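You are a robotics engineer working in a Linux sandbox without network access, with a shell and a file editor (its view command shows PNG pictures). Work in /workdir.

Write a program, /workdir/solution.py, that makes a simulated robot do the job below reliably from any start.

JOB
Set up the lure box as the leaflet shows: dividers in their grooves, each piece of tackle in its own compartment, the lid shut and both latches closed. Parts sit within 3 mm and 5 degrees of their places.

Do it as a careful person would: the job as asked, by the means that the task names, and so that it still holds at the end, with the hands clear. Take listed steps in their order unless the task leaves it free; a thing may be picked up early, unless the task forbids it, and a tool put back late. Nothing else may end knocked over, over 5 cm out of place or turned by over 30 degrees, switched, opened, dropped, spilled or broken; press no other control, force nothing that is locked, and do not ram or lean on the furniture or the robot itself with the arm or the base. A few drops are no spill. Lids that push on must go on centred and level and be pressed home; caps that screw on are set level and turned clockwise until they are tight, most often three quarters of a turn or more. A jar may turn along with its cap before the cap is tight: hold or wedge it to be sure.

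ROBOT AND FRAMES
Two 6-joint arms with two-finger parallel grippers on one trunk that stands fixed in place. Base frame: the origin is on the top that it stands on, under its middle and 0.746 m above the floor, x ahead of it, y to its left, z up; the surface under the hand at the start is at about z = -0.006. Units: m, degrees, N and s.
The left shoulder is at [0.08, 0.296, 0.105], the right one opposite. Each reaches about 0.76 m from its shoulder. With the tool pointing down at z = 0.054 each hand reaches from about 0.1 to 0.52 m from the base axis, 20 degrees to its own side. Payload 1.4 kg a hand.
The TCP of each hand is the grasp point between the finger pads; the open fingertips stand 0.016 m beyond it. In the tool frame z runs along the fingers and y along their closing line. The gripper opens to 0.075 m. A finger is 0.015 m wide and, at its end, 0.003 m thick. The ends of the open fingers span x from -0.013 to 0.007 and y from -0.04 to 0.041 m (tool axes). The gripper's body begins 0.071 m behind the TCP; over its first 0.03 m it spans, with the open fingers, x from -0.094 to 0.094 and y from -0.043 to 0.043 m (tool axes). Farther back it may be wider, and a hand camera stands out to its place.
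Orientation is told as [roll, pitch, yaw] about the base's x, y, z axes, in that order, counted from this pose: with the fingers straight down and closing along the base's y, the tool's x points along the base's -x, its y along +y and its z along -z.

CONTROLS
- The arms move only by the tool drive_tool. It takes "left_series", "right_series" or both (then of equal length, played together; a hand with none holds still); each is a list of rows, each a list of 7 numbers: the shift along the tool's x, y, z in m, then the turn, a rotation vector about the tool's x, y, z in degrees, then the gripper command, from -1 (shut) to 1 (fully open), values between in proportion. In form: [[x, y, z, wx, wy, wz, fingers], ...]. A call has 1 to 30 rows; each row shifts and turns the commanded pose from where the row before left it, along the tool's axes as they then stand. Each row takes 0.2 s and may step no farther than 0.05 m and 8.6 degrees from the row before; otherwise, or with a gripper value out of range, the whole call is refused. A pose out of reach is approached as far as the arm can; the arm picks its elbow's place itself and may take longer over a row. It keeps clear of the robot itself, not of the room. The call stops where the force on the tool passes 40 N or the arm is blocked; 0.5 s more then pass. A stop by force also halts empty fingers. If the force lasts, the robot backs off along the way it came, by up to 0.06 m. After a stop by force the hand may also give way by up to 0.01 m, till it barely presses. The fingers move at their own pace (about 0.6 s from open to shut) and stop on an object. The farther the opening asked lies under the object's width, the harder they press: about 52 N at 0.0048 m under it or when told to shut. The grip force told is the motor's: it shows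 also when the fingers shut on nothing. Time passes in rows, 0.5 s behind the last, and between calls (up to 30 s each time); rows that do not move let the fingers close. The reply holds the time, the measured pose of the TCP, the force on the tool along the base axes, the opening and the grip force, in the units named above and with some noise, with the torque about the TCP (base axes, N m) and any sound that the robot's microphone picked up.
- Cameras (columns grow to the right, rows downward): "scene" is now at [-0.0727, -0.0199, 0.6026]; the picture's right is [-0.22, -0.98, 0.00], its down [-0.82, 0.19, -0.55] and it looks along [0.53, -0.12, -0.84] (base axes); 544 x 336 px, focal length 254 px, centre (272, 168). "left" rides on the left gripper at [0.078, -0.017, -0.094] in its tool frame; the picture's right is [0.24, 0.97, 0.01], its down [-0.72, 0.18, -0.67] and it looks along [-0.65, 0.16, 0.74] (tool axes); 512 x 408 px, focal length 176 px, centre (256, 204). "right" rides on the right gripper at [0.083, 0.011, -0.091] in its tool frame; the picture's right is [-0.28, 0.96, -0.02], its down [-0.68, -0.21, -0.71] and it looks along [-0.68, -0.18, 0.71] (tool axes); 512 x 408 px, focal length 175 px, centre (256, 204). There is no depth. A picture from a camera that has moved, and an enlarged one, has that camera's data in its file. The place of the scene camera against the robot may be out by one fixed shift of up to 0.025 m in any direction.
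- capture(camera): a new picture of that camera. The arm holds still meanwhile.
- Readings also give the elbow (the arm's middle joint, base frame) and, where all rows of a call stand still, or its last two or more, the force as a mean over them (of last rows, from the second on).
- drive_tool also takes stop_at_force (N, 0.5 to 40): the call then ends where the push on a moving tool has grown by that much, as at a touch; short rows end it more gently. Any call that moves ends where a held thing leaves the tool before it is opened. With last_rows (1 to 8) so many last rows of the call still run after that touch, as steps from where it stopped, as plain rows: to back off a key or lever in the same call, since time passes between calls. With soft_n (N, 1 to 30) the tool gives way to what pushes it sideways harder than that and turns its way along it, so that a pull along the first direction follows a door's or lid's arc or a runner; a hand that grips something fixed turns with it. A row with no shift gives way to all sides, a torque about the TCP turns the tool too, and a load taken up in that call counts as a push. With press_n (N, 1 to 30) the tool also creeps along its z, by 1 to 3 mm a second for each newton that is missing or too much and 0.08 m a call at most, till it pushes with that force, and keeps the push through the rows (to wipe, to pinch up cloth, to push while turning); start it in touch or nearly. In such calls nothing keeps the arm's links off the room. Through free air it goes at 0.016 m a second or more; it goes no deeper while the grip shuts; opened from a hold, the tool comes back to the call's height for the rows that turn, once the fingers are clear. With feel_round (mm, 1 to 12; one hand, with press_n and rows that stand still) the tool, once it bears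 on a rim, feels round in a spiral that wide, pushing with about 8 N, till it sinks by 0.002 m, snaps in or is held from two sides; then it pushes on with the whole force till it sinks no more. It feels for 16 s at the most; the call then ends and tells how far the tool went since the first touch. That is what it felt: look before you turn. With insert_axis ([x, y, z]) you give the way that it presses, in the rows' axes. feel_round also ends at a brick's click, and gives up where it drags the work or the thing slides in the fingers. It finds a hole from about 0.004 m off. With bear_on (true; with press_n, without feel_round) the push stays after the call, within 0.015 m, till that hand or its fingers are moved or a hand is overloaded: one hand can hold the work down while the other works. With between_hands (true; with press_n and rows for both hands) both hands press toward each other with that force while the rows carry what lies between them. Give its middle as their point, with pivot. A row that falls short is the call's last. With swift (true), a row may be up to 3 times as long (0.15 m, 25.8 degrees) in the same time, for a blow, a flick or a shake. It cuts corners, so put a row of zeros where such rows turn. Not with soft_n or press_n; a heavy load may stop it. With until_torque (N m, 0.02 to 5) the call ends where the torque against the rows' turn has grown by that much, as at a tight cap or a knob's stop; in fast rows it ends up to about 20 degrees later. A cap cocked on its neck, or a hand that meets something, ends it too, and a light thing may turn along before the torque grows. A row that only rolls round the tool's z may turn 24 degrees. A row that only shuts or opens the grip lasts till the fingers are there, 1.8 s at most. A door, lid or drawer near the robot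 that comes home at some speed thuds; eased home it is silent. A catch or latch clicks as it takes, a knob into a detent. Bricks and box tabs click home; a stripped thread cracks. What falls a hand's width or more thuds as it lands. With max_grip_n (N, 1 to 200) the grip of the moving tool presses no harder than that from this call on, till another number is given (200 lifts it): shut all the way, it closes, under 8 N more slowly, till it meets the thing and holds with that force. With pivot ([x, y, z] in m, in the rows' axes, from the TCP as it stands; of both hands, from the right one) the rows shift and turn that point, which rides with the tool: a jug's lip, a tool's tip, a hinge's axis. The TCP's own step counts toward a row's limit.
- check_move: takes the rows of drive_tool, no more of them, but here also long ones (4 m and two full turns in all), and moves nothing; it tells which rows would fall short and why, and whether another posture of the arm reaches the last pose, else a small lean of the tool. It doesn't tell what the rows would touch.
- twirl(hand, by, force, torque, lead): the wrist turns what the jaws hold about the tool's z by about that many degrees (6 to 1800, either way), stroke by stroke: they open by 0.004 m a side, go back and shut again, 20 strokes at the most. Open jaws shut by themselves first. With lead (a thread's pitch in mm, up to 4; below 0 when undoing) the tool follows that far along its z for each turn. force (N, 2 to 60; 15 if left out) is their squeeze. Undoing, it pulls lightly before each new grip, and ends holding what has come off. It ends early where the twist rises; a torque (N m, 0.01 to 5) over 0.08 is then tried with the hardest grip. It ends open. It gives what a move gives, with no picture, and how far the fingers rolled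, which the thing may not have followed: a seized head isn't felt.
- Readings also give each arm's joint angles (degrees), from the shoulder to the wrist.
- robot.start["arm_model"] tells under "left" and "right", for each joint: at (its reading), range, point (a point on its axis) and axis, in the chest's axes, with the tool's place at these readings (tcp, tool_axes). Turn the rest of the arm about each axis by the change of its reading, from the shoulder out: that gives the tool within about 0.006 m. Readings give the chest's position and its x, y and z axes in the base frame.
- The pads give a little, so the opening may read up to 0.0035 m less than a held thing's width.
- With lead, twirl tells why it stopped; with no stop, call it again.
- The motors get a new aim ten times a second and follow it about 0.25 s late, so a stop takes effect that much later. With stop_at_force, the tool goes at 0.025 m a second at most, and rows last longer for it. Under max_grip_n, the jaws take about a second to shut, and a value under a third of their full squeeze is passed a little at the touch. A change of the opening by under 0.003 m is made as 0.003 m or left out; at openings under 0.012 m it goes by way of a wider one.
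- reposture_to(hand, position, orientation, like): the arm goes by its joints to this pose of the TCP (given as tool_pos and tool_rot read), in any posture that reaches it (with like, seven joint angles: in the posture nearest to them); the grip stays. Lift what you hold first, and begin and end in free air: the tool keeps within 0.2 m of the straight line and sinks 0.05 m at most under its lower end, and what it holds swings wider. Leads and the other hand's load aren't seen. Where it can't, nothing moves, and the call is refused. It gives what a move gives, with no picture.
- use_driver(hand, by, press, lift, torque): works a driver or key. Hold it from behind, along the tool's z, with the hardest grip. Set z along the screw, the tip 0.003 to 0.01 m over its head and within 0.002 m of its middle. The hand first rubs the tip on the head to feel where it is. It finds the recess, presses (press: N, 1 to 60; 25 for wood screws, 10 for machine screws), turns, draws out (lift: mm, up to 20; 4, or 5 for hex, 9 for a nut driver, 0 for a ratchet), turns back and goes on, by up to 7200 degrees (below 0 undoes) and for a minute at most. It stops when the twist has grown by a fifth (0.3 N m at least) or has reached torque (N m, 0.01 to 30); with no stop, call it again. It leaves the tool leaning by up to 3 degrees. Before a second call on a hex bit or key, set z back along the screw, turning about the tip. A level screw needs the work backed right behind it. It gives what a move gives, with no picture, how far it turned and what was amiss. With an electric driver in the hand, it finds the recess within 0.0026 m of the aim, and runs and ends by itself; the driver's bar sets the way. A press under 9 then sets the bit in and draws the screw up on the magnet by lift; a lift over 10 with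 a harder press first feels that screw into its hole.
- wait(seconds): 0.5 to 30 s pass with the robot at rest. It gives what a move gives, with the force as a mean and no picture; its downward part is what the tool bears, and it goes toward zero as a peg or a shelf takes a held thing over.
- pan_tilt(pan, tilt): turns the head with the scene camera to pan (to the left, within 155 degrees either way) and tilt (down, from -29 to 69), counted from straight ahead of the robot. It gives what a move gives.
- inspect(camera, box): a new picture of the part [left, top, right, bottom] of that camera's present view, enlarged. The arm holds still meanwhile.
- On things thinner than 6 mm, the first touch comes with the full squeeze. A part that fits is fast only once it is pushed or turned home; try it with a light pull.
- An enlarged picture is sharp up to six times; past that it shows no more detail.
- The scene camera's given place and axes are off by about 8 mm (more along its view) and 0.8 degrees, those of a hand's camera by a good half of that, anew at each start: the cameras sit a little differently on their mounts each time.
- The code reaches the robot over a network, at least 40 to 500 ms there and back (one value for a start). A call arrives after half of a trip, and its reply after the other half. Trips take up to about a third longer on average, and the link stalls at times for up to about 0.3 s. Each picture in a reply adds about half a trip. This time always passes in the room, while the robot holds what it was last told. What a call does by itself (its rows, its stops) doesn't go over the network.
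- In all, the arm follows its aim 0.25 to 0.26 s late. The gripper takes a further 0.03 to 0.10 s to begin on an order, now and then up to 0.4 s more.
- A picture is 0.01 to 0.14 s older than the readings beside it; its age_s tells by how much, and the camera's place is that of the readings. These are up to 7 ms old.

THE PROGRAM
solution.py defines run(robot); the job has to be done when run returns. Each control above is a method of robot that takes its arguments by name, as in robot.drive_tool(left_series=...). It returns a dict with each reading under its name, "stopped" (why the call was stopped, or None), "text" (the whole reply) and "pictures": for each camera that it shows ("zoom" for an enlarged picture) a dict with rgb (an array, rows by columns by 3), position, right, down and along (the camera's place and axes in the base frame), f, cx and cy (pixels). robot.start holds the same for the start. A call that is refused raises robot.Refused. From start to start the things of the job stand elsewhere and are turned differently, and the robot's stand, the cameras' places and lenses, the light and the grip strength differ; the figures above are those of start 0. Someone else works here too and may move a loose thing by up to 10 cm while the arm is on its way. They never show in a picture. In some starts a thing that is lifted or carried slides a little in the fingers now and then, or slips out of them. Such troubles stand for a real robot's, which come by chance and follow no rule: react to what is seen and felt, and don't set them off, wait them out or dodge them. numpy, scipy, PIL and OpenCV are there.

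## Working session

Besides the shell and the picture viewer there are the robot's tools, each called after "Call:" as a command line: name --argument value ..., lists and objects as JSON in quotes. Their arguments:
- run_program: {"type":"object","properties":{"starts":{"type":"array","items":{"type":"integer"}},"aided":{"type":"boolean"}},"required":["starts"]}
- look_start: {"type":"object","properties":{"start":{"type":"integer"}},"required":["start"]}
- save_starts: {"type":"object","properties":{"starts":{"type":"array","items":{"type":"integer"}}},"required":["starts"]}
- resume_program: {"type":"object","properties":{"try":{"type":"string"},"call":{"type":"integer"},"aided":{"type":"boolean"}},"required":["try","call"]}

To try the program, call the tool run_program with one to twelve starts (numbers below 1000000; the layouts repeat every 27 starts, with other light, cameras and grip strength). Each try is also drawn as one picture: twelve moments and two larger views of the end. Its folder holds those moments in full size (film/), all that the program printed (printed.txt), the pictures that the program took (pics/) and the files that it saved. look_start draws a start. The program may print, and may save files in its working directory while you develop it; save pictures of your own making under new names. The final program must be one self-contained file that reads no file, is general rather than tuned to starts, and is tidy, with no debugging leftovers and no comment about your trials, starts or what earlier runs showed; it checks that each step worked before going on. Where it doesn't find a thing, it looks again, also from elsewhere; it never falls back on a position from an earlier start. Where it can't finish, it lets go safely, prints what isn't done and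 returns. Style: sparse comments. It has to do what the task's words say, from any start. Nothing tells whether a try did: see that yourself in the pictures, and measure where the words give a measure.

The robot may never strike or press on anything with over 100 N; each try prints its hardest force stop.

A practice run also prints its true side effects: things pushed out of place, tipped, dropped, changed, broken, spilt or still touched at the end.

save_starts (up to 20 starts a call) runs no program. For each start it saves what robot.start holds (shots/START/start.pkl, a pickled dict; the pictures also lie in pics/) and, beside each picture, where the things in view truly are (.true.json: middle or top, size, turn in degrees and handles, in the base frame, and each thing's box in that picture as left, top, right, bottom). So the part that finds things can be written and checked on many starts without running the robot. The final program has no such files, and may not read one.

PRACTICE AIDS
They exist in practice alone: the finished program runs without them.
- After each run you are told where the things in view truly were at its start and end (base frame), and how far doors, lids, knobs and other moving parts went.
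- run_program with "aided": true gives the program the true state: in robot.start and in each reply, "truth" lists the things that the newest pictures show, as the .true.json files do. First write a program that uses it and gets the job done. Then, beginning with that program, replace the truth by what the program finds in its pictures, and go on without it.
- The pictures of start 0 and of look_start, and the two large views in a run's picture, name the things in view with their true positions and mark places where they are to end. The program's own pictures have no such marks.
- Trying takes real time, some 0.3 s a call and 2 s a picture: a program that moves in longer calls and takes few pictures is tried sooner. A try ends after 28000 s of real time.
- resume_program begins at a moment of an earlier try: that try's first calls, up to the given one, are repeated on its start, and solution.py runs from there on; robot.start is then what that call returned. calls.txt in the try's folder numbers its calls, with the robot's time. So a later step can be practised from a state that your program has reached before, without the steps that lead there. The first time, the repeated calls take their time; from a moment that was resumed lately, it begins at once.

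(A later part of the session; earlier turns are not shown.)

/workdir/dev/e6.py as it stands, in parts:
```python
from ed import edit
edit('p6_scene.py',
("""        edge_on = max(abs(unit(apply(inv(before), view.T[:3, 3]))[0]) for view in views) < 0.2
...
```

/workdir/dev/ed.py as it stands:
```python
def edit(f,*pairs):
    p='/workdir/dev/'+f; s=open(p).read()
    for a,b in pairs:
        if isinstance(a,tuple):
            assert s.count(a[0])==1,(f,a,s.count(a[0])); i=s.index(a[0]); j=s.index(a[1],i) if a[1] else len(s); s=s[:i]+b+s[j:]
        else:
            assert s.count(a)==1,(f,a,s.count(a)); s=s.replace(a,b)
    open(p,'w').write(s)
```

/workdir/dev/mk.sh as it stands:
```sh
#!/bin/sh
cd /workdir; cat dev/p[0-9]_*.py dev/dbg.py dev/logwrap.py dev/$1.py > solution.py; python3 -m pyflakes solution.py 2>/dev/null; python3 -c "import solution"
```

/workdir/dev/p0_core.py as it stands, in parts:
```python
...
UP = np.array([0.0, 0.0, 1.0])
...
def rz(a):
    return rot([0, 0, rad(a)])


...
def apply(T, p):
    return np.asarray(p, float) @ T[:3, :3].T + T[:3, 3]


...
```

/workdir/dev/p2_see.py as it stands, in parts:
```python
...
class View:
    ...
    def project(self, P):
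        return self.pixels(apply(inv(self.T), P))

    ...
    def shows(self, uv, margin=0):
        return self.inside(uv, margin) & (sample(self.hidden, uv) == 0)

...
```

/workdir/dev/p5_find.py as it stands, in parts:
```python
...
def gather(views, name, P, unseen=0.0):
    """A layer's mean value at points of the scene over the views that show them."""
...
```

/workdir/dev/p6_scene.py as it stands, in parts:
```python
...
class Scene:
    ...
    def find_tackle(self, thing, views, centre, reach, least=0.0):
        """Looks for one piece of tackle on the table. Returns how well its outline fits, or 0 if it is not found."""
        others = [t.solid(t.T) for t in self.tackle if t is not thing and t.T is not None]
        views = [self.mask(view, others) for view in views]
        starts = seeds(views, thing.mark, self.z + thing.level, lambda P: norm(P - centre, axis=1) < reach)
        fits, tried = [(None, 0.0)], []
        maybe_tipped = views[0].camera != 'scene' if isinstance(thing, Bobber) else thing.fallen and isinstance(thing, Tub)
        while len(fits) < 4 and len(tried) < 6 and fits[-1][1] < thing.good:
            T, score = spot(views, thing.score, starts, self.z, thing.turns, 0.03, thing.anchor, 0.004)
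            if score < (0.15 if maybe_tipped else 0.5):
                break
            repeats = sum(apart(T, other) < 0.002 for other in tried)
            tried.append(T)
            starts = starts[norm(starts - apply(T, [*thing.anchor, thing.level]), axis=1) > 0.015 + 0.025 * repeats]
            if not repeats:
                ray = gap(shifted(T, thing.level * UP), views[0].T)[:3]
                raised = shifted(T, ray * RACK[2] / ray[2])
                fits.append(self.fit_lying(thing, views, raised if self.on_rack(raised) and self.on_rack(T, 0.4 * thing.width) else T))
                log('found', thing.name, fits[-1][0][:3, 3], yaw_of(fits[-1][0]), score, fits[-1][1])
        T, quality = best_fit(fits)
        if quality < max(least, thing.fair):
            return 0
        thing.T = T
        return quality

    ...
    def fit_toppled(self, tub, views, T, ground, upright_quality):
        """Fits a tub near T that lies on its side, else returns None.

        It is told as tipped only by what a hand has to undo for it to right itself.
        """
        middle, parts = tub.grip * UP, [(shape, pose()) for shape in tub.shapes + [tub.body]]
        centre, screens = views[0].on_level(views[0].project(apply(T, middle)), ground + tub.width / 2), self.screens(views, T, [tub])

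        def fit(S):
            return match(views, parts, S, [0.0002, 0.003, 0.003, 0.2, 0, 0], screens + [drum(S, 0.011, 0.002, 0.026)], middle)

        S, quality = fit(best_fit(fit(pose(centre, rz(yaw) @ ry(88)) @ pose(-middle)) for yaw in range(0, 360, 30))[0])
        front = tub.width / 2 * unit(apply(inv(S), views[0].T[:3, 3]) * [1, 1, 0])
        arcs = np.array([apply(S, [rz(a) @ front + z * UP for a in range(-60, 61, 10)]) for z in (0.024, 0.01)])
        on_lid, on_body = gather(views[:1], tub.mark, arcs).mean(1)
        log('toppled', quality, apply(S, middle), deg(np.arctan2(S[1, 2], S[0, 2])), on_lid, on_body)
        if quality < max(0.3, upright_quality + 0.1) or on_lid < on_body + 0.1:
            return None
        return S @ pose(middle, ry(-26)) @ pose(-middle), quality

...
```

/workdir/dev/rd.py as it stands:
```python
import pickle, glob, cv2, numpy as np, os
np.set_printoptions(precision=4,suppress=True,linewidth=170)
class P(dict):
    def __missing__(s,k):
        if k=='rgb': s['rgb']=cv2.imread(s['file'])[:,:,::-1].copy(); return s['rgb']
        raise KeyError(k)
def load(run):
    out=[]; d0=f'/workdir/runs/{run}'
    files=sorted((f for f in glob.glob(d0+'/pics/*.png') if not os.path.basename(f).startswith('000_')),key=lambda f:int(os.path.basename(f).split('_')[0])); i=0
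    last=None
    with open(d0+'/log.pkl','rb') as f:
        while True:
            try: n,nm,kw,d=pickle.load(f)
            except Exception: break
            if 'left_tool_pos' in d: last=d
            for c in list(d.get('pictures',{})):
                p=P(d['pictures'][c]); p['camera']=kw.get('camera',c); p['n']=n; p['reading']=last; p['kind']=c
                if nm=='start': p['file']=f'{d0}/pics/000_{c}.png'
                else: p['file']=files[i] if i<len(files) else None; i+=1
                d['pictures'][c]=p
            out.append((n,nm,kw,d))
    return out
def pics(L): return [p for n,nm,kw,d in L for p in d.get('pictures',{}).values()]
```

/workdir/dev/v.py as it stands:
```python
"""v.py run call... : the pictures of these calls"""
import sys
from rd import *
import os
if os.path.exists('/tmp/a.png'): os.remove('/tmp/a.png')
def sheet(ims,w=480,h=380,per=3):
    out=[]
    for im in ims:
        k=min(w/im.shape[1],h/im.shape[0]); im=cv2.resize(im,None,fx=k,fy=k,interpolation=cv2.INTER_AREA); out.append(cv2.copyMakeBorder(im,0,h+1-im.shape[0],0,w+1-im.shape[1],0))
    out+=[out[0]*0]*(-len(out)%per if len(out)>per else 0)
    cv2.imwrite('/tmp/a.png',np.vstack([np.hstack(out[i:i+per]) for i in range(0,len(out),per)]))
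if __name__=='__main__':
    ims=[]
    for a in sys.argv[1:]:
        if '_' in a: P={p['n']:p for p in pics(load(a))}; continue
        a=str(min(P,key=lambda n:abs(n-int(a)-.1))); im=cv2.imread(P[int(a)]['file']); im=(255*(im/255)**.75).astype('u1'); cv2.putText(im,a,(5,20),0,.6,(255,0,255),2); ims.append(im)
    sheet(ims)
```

Call:
run_program --starts '[500,3,8,11]'

```text
start 500: the program ran to its end; ended at 525 s after 271 calls; force stops 0; side effects: none; picture: runs/064_start500/film.png
truly, at the start (base frame, m): lure box middle [0.365, -0.132, 0.019], turned -49.0 degrees; divider middle [0.353, -0.404, 0.022], turned -50.0 degrees; divider middle [0.366, -0.436, 0.022], turned -50.0 degrees; divider middle [0.397, -0.455, 0.022], turned -50.0 degrees; divider middle [0.419, -0.481, 0.022], turned -50.0 degrees; divider middle [0.44, -0.506, 0.022], turned -50.0 degrees; divider middle [0.463, -0.533, 0.022], turned -50.0 degrees; round bobber middle [0.561, -0.323, 0.014], turned 123.0 degrees; split shot tub middle [0.227, 0.006, 0.011], turned 20.0 degrees; round bobber middle [0.519, -0.439, 0.014], turned 95.0 degrees; swivel tub middle [0.649, -0.326, 0.011], turned 152.0 degrees; leader spool middle [0.228, -0.378, 0.006], turned 114.0 degrees; small crankbait middle [0.094, -0.071, 0.006], turned -152.0 degrees; small crankbait middle [0.231, 0.112, 0.006], turned -171.0 degrees; small crankbait middle [0.156, -0.218, 0.006], turned 2.0 degrees; lure box lid middle [0.476, -0.036, 0.108], turned to 130.0 degrees (shut 0.0, open 130.0)
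truly, at the end (base frame, m): lure box middle [0.365, -0.132, 0.019], turned -49.0 degrees; divider middle [0.353, -0.404, 0.022], turned -50.0 degrees; divider middle [0.366, -0.436, 0.022], turned -50.0 degrees; divider middle [0.397, -0.455, 0.022], turned -50.0 degrees; divider middle [0.419, -0.481, 0.022], turned -50.0 degrees; divider middle [0.44, -0.506, 0.022], turned -50.0 degrees; divider middle [0.463, -0.533, 0.022], turned -50.0 degrees; round bobber middle [0.561, -0.323, 0.014], turned 123.0 degrees; split shot tub middle [0.292, -0.108, 0.015], turned -108.0 degrees; round bobber middle [0.519, -0.439, 0.014], turned 95.0 degrees; swivel tub middle [0.35, -0.174, 0.015], turned 120.0 degrees; leader spool middle [0.228, -0.378, 0.006], turned 114.0 degrees; small crankbait middle [0.094, -0.071, 0.006], turned -152.0 degrees; small crankbait middle [0.231, 0.112, 0.006], turned -171.0 degrees; small crankbait middle [0.156, -0.218, 0.006], turned 2.0 degrees; left lure box latch middle [0.239, -0.142, 0.025], turned to 70.0 degrees (shut 0.0, open 70.0)
truly, parts that move: lure box lid turns from 0 (shut) to 130 (open) degrees: 130 at the start, 130 to 130 on the way, 130 at the end; right lure box latch turns from 0 (shut) to 70 (open) degrees: 70 at the start, 70 to 70 on the way, 70 at the end; left lure box latch turns from 0 (shut) to 70 (open) degrees: 70 at the start, 70 to 70 on the way, 70 at the end
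split shot tub done
swivel tub done

start 3: the program ran to its end; ended at 614 s after 350 calls; force stops 0; side effects: none; picture: runs/064_start3/film.png
truly, at the start (base frame, m): lure box middle [0.283, -0.231, 0.016], turned -51.0 degrees; divider middle [0.448, -0.416, 0.019], turned -81.0 degrees; divider middle [0.453, -0.449, 0.019], turned -81.0 degrees; divider middle [0.458, -0.483, 0.019], turned -81.0 degrees; divider middle [0.464, -0.516, 0.019], turned -81.0 degrees; divider middle [0.469, -0.55, 0.019], turned -81.0 degrees; divider middle [0.474, -0.584, 0.019], turned -81.0 degrees; round bobber middle [0.392, -0.639, 0.01], turned -142.0 degrees; split shot tub middle [0.552, -0.3, 0.007], turned -69.0 degrees; round bobber middle [0.341, -0.504, 0.01], turned 103.0 degrees; swivel tub middle [0.536, -0.37, 0.007], turned -95.0 degrees; leader spool middle [0.205, -0.414, 0.002], turned -63.0 degrees; small crankbait middle [0.207, 0.116, 0.002], turned 14.0 degrees; small crankbait middle [-0.014, -0.222, 0.002], turned 146.0 degrees; small crankbait middle [0.097, -0.08, 0.002], turned -163.0 degrees; right lure box latch middle [0.25, -0.354, 0.021], turned to 70.0 degrees (shut 0.0, open 70.0)
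truly, at the end (base frame, m): lure box middle [0.28, -0.234, 0.016], turned -51.0 degrees; divider middle [0.448, -0.416, 0.019], turned -81.0 degrees; divider middle [0.453, -0.449, 0.019], turned -81.0 degrees; divider middle [0.458, -0.483, 0.019], turned -81.0 degrees; divider middle [0.464, -0.516, 0.019], turned -81.0 degrees; divider middle [0.469, -0.55, 0.019], turned -81.0 degrees; divider middle [0.474, -0.584, 0.019], turned -81.0 degrees; split shot tub middle [0.398, 0.082, 0.009], turned -147.0 degrees; round bobber middle [0.341, -0.504, 0.01], turned 103.0 degrees; swivel tub middle [0.265, -0.275, 0.011], turned -39.0 degrees; leader spool middle [0.205, -0.414, 0.002], turned -63.0 degrees; small crankbait middle [0.207, 0.116, 0.002], turned 14.0 degrees; small crankbait middle [-0.014, -0.222, 0.002], turned 146.0 degrees; small crankbait middle [0.097, -0.08, 0.002], turned -163.0 degrees; right lure box latch middle [0.248, -0.357, 0.021], turned to 70.0 degrees (shut 0.0, open 70.0); left lure box latch middle [0.154, -0.24, 0.021], turned to 70.0 degrees (shut 0.0, open 70.0)
truly, parts that move: right lure box latch turns from 0 (shut) to 70 (open) degrees: 70 at the start, 70 to 70 on the way, 70 at the end; lure box lid turns from 0 (shut) to 130 (open) degrees: 130 at the start, 130 to 130 on the way, 130 at the end; left lure box latch turns from 0 (shut) to 70 (open) degrees: 70 at the start, 70 to 70 on the way, 70 at the end
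FAILED split shot tub the split shot tub is out of reach
swivel tub done

start 8: the program ran to its end; ended at 351 s after 199 calls; force stops 0; side effects: none; picture: runs/064_start8/film.png
truly, at the start (base frame, m): lure box middle [0.335, -0.082, 0.015], turned 50.0 degrees; divider middle [0.426, -0.294, 0.018], turned -37.0 degrees; divider middle [0.453, -0.315, 0.018], turned -37.0 degrees; divider middle [0.481, -0.335, 0.018], turned -37.0 degrees; divider middle [0.508, -0.355, 0.018], turned -37.0 degrees; divider middle [0.535, -0.376, 0.018], turned -37.0 degrees; divider middle [0.562, -0.396, 0.018], turned -37.0 degrees; round bobber middle [0.291, -0.284, 0.009], turned 21.0 degrees; split shot tub middle [0.498, -0.17, 0.006], turned -163.0 degrees; round bobber middle [0.417, -0.436, 0.009], turned 143.0 degrees; swivel tub middle [0.149, 0.003, 0.006], turned 104.0 degrees; leader spool middle [0.646, -0.326, 0.001], turned -34.0 degrees; small crankbait middle [0.215, 0.026, 0.001], turned -38.0 degrees; small crankbait middle [0.223, 0.18, 0.001], turned -156.0 degrees; small crankbait middle [0.167, -0.294, 0.001], turned 41.0 degrees; left lure box latch middle [0.364, -0.206, 0.02], turned to 70.0 degrees (shut 0.0, open 70.0)
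truly, at the end (base frame, m): lure box middle [0.335, -0.082, 0.015], turned 50.0 degrees; round bobber middle [0.291, -0.284, 0.009], turned 21.0 degrees; split shot tub middle [0.32, -0.158, 0.01], turned 52.0 degrees; swivel tub middle [0.149, 0.003, 0.006], turned 104.0 degrees; small crankbait middle [0.215, 0.026, 0.001], turned -38.0 degrees; small crankbait middle [0.223, 0.18, 0.001], turned -156.0 degrees; small crankbait middle [0.167, -0.294, 0.001], turned 41.0 degrees; lure box lid middle [0.223, 0.013, 0.103], turned to 130.0 degrees (shut 0.0, open 130.0); left lure box latch middle [0.364, -0.206, 0.02], turned to 70.0 degrees (shut 0.0, open 70.0); right lure box latch middle [0.461, -0.091, 0.02], turned to 70.0 degrees (shut 0.0, open 70.0); diving lip middle [0.004, 0.178, 0.01], turned -46.0 degrees; slotted block middle [-0.024, 0.173, 0.001], turned -49.0 degrees
truly, parts that move: left lure box latch turns from 0 (shut) to 70 (open) degrees: 70 at the start, 70 to 70 on the way, 70 at the end; lure box lid turns from 0 (shut) to 130 (open) degrees: 130 at the start, 130 to 130 on the way, 130 at the end; right lure box latch turns from 0 (shut) to 70 (open) degrees: 70 at the start, 70 to 70 on the way, 70 at the end
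split shot tub done
cannot tip swivel tub

start 11: the program ran to its end; ended at 477 s after 360 calls; force stops 0; side effects: none; picture: runs/064_start11/film.png
truly, at the start (base frame, m): lure box middle [0.436, -0.202, 0.017], turned -4.0 degrees; divider middle [0.316, -0.39, 0.02], turned -133.0 degrees; divider middle [0.293, -0.415, 0.02], turned -133.0 degrees; divider middle [0.27, -0.44, 0.02], turned -133.0 degrees; divider middle [0.246, -0.464, 0.02], turned -133.0 degrees; divider middle [0.223, -0.489, 0.02], turned -133.0 degrees; divider middle [0.2, -0.514, 0.02], turned -133.0 degrees; round bobber middle [0.192, -0.647, 0.011], turned -99.0 degrees; split shot tub middle [0.129, -0.4, 0.008], turned 152.0 degrees; round bobber middle [0.195, -0.082, 0.011], turned 99.0 degrees; swivel tub middle [0.339, -0.47, 0.008], turned -171.0 degrees; leader spool middle [0.427, -0.427, 0.003], turned 111.0 degrees; small crankbait middle [0.39, -0.025, 0.003], turned 112.0 degrees; small crankbait middle [0.318, 0.001, 0.003], turned -76.0 degrees; small crankbait middle [0.278, 0.074, 0.003], turned -115.0 degrees; lead weight middle [0.388, 0.344, 0.006], turned -108.0 degrees
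truly, at the end (base frame, m): lure box middle [0.436, -0.202, 0.017], turned -4.0 degrees; divider middle [0.246, -0.464, 0.02], turned -133.0 degrees; divider middle [0.223, -0.489, 0.02], turned -133.0 degrees; divider middle [0.2, -0.514, 0.02], turned -133.0 degrees; round bobber middle [0.192, -0.647, 0.011], turned -99.0 degrees; split shot tub middle [0.368, -0.235, 0.012], turned -99.0 degrees; round bobber middle [0.195, -0.082, 0.011], turned 99.0 degrees; swivel tub middle [0.382, -0.567, 0.008], turned 161.0 degrees; small crankbait middle [0.39, -0.025, 0.003], turned 112.0 degrees; small crankbait middle [0.318, 0.001, 0.003], turned -76.0 degrees; small crankbait middle [0.278, 0.074, 0.003], turned -115.0 degrees; right lure box latch middle [0.503, -0.309, 0.022], turned to 70.0 degrees (shut 0.0, open 70.0); lure box lid middle [0.447, -0.055, 0.105], turned to 130.0 degrees (shut 0.0, open 130.0); left lure box latch middle [0.354, -0.298, 0.022], turned to 70.0 degrees (shut 0.0, open 70.0); divider block middle [0.259, -0.451, 0.003], turned -133.0 degrees; diving lip middle [0.316, 0.233, 0.012], turned -93.0 degrees
truly, parts that move: left lure box latch turns from 0 (shut) to 70 (open) degrees: 70 at the start, 70 to 70 on the way, 70 at the end; right lure box latch turns from 0 (shut) to 70 (open) degrees: 70 at the start, 70 to 70 on the way, 70 at the end; lure box lid turns from 0 (shut) to 130 (open) degrees: 130 at the start, 130 to 130 on the way, 130 at the end
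split shot tub done
FAILED swivel tub the swivel tub is not where it was
```

```bash
cd /workdir && f(){ grep -v " go \| box \| cal \|rough\| down \|hover\|near \| rack \|bobber\|bait\|keeled" runs/064_start$1/out.txt | awk "/== stow $2/{p=1} /== tip/{p=0} p" | awk '{$2="";print}' | sed 's/ \+/ /g; s/split shot //; s/swivel //' | cut -c1-120 | uniq | head -$3; }; f 3 split 16; echo; f 11 swivel 42
```

```text
79 == stow tub
85 toppled 0.139 [ 0.206 -0.2 0.015] 39.697 0.000 0.000
86 toppled 0.276 [ 0.198 -0.212 0.015] -147.356 0.000 0.000
86 seat tub 0.054 [-1.3 -6.1 -0. 0. 0. 0. ]
97 toppled 0.726 [-0.022 -0.224 0.011] -124.760 0.000 0.000
97 found tub [-0.021 -0.215 -0.005] 0.000 0.404 0.365
99 plan tub 2.005 13.550 3.066
105 found tub [ 0.453 -0.315 -0.005] 0.000 0.980 0.674
105 refresh tub True 0.884 0.096
105 stopover 4.871 [ 0.2 0. -0.005]
111 toppled 0.247 [-0.022 -0.21 0.011] 75.901 0.558 0.455
111 sight 0.081
125 toppled 0.687 [-0.025 -0.222 0.011] -127.774 0.769 0.000
125 found tub [-0.014 -0.207 0.001] -129.229 0.445 0.687
127 TROUBLE the tub is not where it was
127 plan tub -inf 13.550 -inf

229 == stow tub
236 toppled 0.160 [ 0.453 -0.234 0.018] 86.571 0.000 0.000
237 toppled 0.123 [ 0.455 -0.235 0.017] 90.701 0.000 0.000
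237 seat tub 0.036 [ 2.3 -0.5 -0. 0. 0. 0. ]
249 toppled 0.110 [ 0.359 -0.548 0.013] -129.073 0.000 0.181
249 found tub [ 0.359 -0.544 -0.003] 0.000 0.339 0.148
261 toppled 0.143 [ 0.365 -0.559 0.013] -135.082 0.171 0.187
261 found tub [ 0.367 -0.552 -0.003] 0.000 0.423 0.347
263 plan tub 14.000 13.550 16.260
266 toppled 0.258 [ 0.373 -0.565 0.013] 155.228 0.010 0.001
266 sight 0.216
266 toppled 0.225 [ 0.371 -0.558 0.014] 77.002 0.166 0.157
266 found tub [ 0.366 -0.565 -0.003] 0.000 0.329 0.223
266 toppled 0.272 [ 0.375 -0.559 0.013] 77.085 0.217 0.268
266 found tub [ 0.366 -0.566 -0.003] 0.000 0.333 0.340
266 take tub 13.550 right (-15, 0, 0, 0) 13.550 moved [ -0.6 -14. -0. 0. 0. 0. ]
269 toppled 0.265 [ 0.373 -0.567 0.013] 178.839 0.005 0.000
269 sight 0.203
269 toppled 0.234 [ 0.378 -0.558 0.013] 86.045 0.232 0.154
269 found tub [ 0.365 -0.565 -0.003] 0.000 0.335 0.203
269 toppled 0.335 [ 0.374 -0.567 0.013] 174.238 0.003 0.000
269 found tub [ 0.365 -0.563 -0.003] 0.000 0.290 0.273
280 toppled 0.132 [ 0.359 -0.547 0.013] -138.624 0.000 0.167
280 found tub [ 0.359 -0.544 -0.003] 0.000 0.337 0.135
280 toppled 0.156 [ 0.375 -0.546 0.013] 112.042 0.000 0.000
280 found tub [ 0.367 -0.55 -0.003] 0.000 0.337 0.449
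282 TROUBLE the tub is not where it was
282 plan tub 14.000 12.050 14.610
285 toppled 0.268 [ 0.377 -0.561 0.013] 104.053 0.222 0.053
285 sight 0.040
285 toppled 0.272 [ 0.373 -0.571 0.013] -163.948 0.002 0.000
285 found tub [ 0.367 -0.572 -0.003] 0.000 0.340 0.209
285 toppled 0.336 [ 0.373 -0.571 0.013] -165.229 0.005 0.000
285 found tub [ 0.368 -0.571 -0.003] 0.000 0.297 0.286
285 take tub 13.550 right (-15, 0, 0, 30) 13.550 moved [ 0.3 -21. -0. 0. 0. 0. ]
285 TROUBLE the tub is not where it was
285 plan tub 14.000 12.050 14.610
288 toppled 0.266 [ 0.374 -0.571 0.013] -153.230 0.001 0.002
288 sight 0.232
288 toppled 0.272 [ 0.374 -0.57 0.013] -153.322 0.003 0.002
288 found tub [ 0.368 -0.573 -0.003] 0.000 0.332 0.231
288 toppled 0.260 [ 0.378 -0.575 0.013] -127.252 0.010 0.009
```

```bash
cd /workdir && python3 dev/v.py 064_start11 266 285 064_start3 111; grep -v " go \| box \| cal \|rough\| down \|hover\|near \| rack \|bobber" runs/064_start3/out.txt | awk '$1>=60 && $1<=127' | grep "bait\|TROUBLE" | cut -c1-120;  grep -v " go \| box \|found" runs/064_start11/out.txt | awk '$1>=200 && $1<=230' | cut -c1-130
```

```text
111 193 found blue crankbait [-0.017 -0.217 -0.005] 146.098 0.904 0.399
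127 215 TROUBLE the split shot tub is not where it was
200 261 near [-0.277  0.25   1.603]
201 262 set [-0.036  0.317  0.508]
205 266 seat split shot tub 0.642 [ 0.8  0.  -0.1  0.   0.  -0. ] 
205 266 == tip swivel tub
216 282 sight 0.640
216 282 take swivel tub 5.447 right (-42, 0, 0, 330) 6.392 moved [-0.9  1.6  1.6  0.   0.   0. ] 
219 284 sight 0.666
219 284 take swivel tub 5.447 right (-42, 0, 0, 330) 5.958 moved [ 0.8 -0.8 -1.5  0.   0.   0. ] 
222 290 gripped None 0.001 30.500 [0.3, 1.0, 3.3]
226 298 held 0.477 [-4.4 -1.1 -1.2  0.  11.9  0. ] 
226 298 TROUBLE the swivel tub has turned in the fingers
229 308 == stow swivel tub
```

View /tmp/a.png

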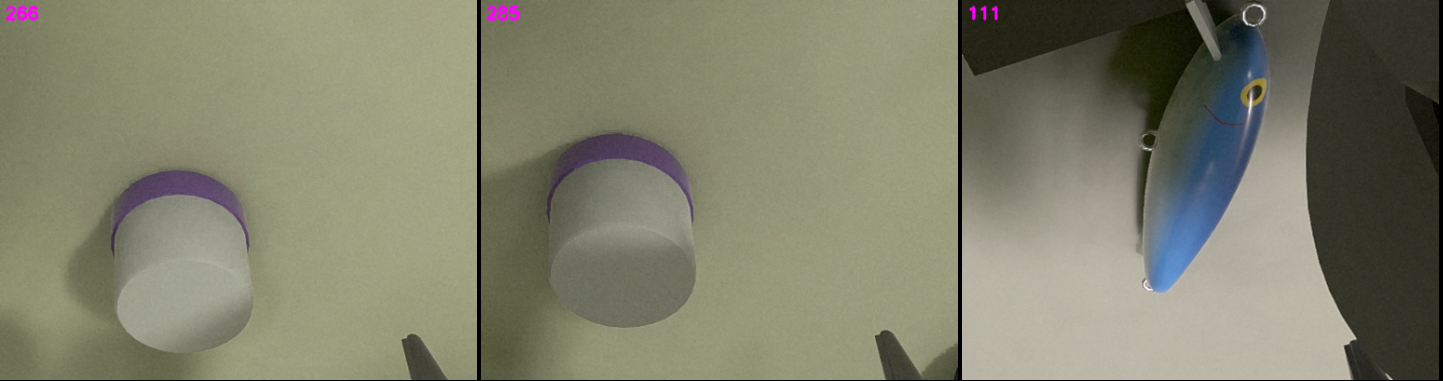

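```bash
cd /workdir/dev && grep -n "def gather" -A12 p*.py | cut -c1-170; cat > e1.py <<'EOF'
from ed import edit
edit('p6_scene.py',
("""        arcs = np.array([apply(S, [rz(a) @ front + z * UP for a in range(-60, 61, 10)]) for z in (0.024, 0.01)])
        on_lid, on_body = gather(views[:1], tub.mark, arcs).mean(1)
""","""        arc = np.array([rz(a) @ front for a in range(-60, 61, 10)])
        on_lid, on_body = (gather(views[:1], tub.mark, apply(S, arc + z * UP)[None], unseen).mean() for z, unseen in ((0.024, 0.0), (0.01, 1.0)))
"""),
("""            if not repeats:
""","""            if not repeats and (score >= 0.5 or views[0].shows(views[0].project(apply(T, [thing.level * UP]))).all()):
"""))
EOF
python3 e1.py; cd /workdir; sh dev/mk.sh r16
```

```text
p5_find.py:83:def gather(views, name, P, unseen=0.0):
p5_find.py-84-    """A layer's mean value at points of the scene over the views that show them."""
p5_find.py-85-    total, count = np.zeros(P.shape[:-1]), np.zeros(P.shape[:-1])
p5_find.py-86-    for view in views:
p5_find.py-87-        uv = np.clip(view.project(P), -9, 9999)
p5_find.py-88-        seen = view.shows(uv)
p5_find.py-89-        total += sample(layer(view, name), uv) * seen
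p5_find.py-90-        count += seen
p5_find.py-91-    return np.where(count > 0, total / np.maximum(count, 1), unseen)
p5_find.py-92-
p5_find.py-93-
p5_find.py-94-def seeds(views, name, z, allowed, most=500):
p5_find.py-95-    """Points at the height z where the views have this look."""
```

Call:
run_program --starts '[3,14]'

```text
start 3: the program ran to its end; ended at 542 s after 293 calls; force stops 0; side effects: none; picture: runs/065_start3/film.png
truly, at the start (base frame, m): lure box middle [0.283, -0.231, 0.016], turned -51.0 degrees; divider middle [0.448, -0.416, 0.019], turned -81.0 degrees; divider middle [0.453, -0.449, 0.019], turned -81.0 degrees; divider middle [0.458, -0.483, 0.019], turned -81.0 degrees; divider middle [0.464, -0.516, 0.019], turned -81.0 degrees; divider middle [0.469, -0.55, 0.019], turned -81.0 degrees; divider middle [0.474, -0.584, 0.019], turned -81.0 degrees; round bobber middle [0.392, -0.639, 0.01], turned -142.0 degrees; split shot tub middle [0.552, -0.3, 0.007], turned -69.0 degrees; round bobber middle [0.341, -0.504, 0.01], turned 103.0 degrees; swivel tub middle [0.536, -0.37, 0.007], turned -95.0 degrees; leader spool middle [0.205, -0.414, 0.002], turned -63.0 degrees; small crankbait middle [0.207, 0.116, 0.002], turned 14.0 degrees; small crankbait middle [-0.014, -0.222, 0.002], turned 146.0 degrees; small crankbait middle [0.097, -0.08, 0.002], turned -163.0 degrees; right lure box latch middle [0.25, -0.354, 0.021], turned to 70.0 degrees (shut 0.0, open 70.0)
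truly, at the end (base frame, m): lure box middle [0.283, -0.231, 0.016], turned -51.0 degrees; divider middle [0.448, -0.416, 0.019], turned -81.0 degrees; divider middle [0.453, -0.449, 0.019], turned -81.0 degrees; divider middle [0.458, -0.483, 0.019], turned -81.0 degrees; divider middle [0.464, -0.516, 0.019], turned -81.0 degrees; divider middle [0.469, -0.55, 0.019], turned -81.0 degrees; divider middle [0.474, -0.584, 0.019], turned -81.0 degrees; split shot tub middle [0.213, -0.203, 0.011], turned -15.0 degrees; round bobber middle [0.341, -0.504, 0.01], turned 103.0 degrees; swivel tub middle [0.268, -0.271, 0.011], turned -5.0 degrees; leader spool middle [0.205, -0.414, 0.002], turned -63.0 degrees; small crankbait middle [0.207, 0.116, 0.002], turned 14.0 degrees; small crankbait middle [-0.014, -0.222, 0.002], turned 146.0 degrees; small crankbait middle [0.097, -0.08, 0.002], turned -163.0 degrees; right lure box latch middle [0.25, -0.354, 0.021], turned to 70.0 degrees (shut 0.0, open 70.0); left lure box latch middle [0.157, -0.236, 0.021], turned to 70.0 degrees (shut 0.0, open 70.0)
truly, parts that move: right lure box latch turns from 0 (shut) to 70 (open) degrees: 70 at the start, 70 to 70 on the way, 70 at the end; lure box lid turns from 0 (shut) to 130 (open) degrees: 130 at the start, 130 to 130 on the way, 130 at the end; left lure box latch turns from 0 (shut) to 70 (open) degrees: 70 at the start, 70 to 70 on the way, 70 at the end
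split shot tub done
swivel tub done

start 14: the program ran to its end; ended at 444 s after 277 calls; force stops 0; side effects: none; picture: runs/065_start14/film.png
truly, at the start (base frame, m): lure box middle [0.365, -0.132, 0.014], turned -49.0 degrees; divider middle [0.353, -0.404, 0.017], turned -50.0 degrees; divider middle [0.366, -0.436, 0.017], turned -50.0 degrees; divider middle [0.397, -0.455, 0.017], turned -50.0 degrees; divider middle [0.419, -0.481, 0.017], turned -50.0 degrees; divider middle [0.44, -0.506, 0.017], turned -50.0 degrees; divider middle [0.463, -0.533, 0.017], turned -50.0 degrees; round bobber middle [0.561, -0.323, 0.009], turned 123.0 degrees; split shot tub middle [0.227, 0.006, 0.006], turned 20.0 degrees; round bobber middle [0.519, -0.439, 0.009], turned 95.0 degrees; swivel tub middle [0.649, -0.326, 0.006], turned 152.0 degrees; leader spool middle [0.228, -0.378, 0.001], turned 114.0 degrees; small crankbait middle [0.094, -0.071, 0.001], turned -152.0 degrees; small crankbait middle [0.231, 0.112, 0.001], turned -171.0 degrees; small crankbait middle [0.156, -0.218, 0.001], turned 2.0 degrees; lure box lid middle [0.476, -0.036, 0.103], turned to 130.0 degrees (shut 0.0, open 130.0)
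truly, at the end (base frame, m): lure box middle [0.365, -0.132, 0.014], turned -49.0 degrees; divider middle [0.353, -0.404, 0.017], turned -50.0 degrees; divider middle [0.366, -0.436, 0.017], turned -50.0 degrees; divider middle [0.397, -0.455, 0.017], turned -50.0 degrees; divider middle [0.419, -0.481, 0.017], turned -50.0 degrees; divider middle [0.44, -0.506, 0.017], turned -50.0 degrees; round bobber middle [0.561, -0.323, 0.009], turned 123.0 degrees; split shot tub middle [0.292, -0.108, 0.01], turned 157.0 degrees; round bobber middle [0.519, -0.439, 0.009], turned 95.0 degrees; swivel tub middle [0.351, -0.173, 0.01], turned 63.0 degrees; leader spool middle [0.228, -0.378, 0.001], turned 114.0 degrees; small crankbait middle [0.094, -0.071, 0.001], turned -152.0 degrees; small crankbait middle [0.231, 0.112, 0.001], turned -171.0 degrees; small crankbait middle [0.156, -0.218, 0.001], turned 2.0 degrees; left lure box latch middle [0.239, -0.142, 0.02], turned to 70.0 degrees (shut 0.0, open 70.0); right lure box latch middle [0.336, -0.256, 0.02], turned to 70.0 degrees (shut 0.0, open 70.0)
truly, parts that move: lure box lid turns from 0 (shut) to 130 (open) degrees: 130 at the start, 130 to 130 on the way, 130 at the end; right lure box latch turns from 0 (shut) to 70 (open) degrees: 70 at the start, 70 to 70 on the way, 70 at the end; left lure box latch turns from 0 (shut) to 70 (open) degrees: 70 at the start, 70 to 70 on the way, 70 at the end
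split shot tub done
swivel tub done
```

```bash
cd /workdir && sh dev/mk.sh r10
```

```text
(no output)
```

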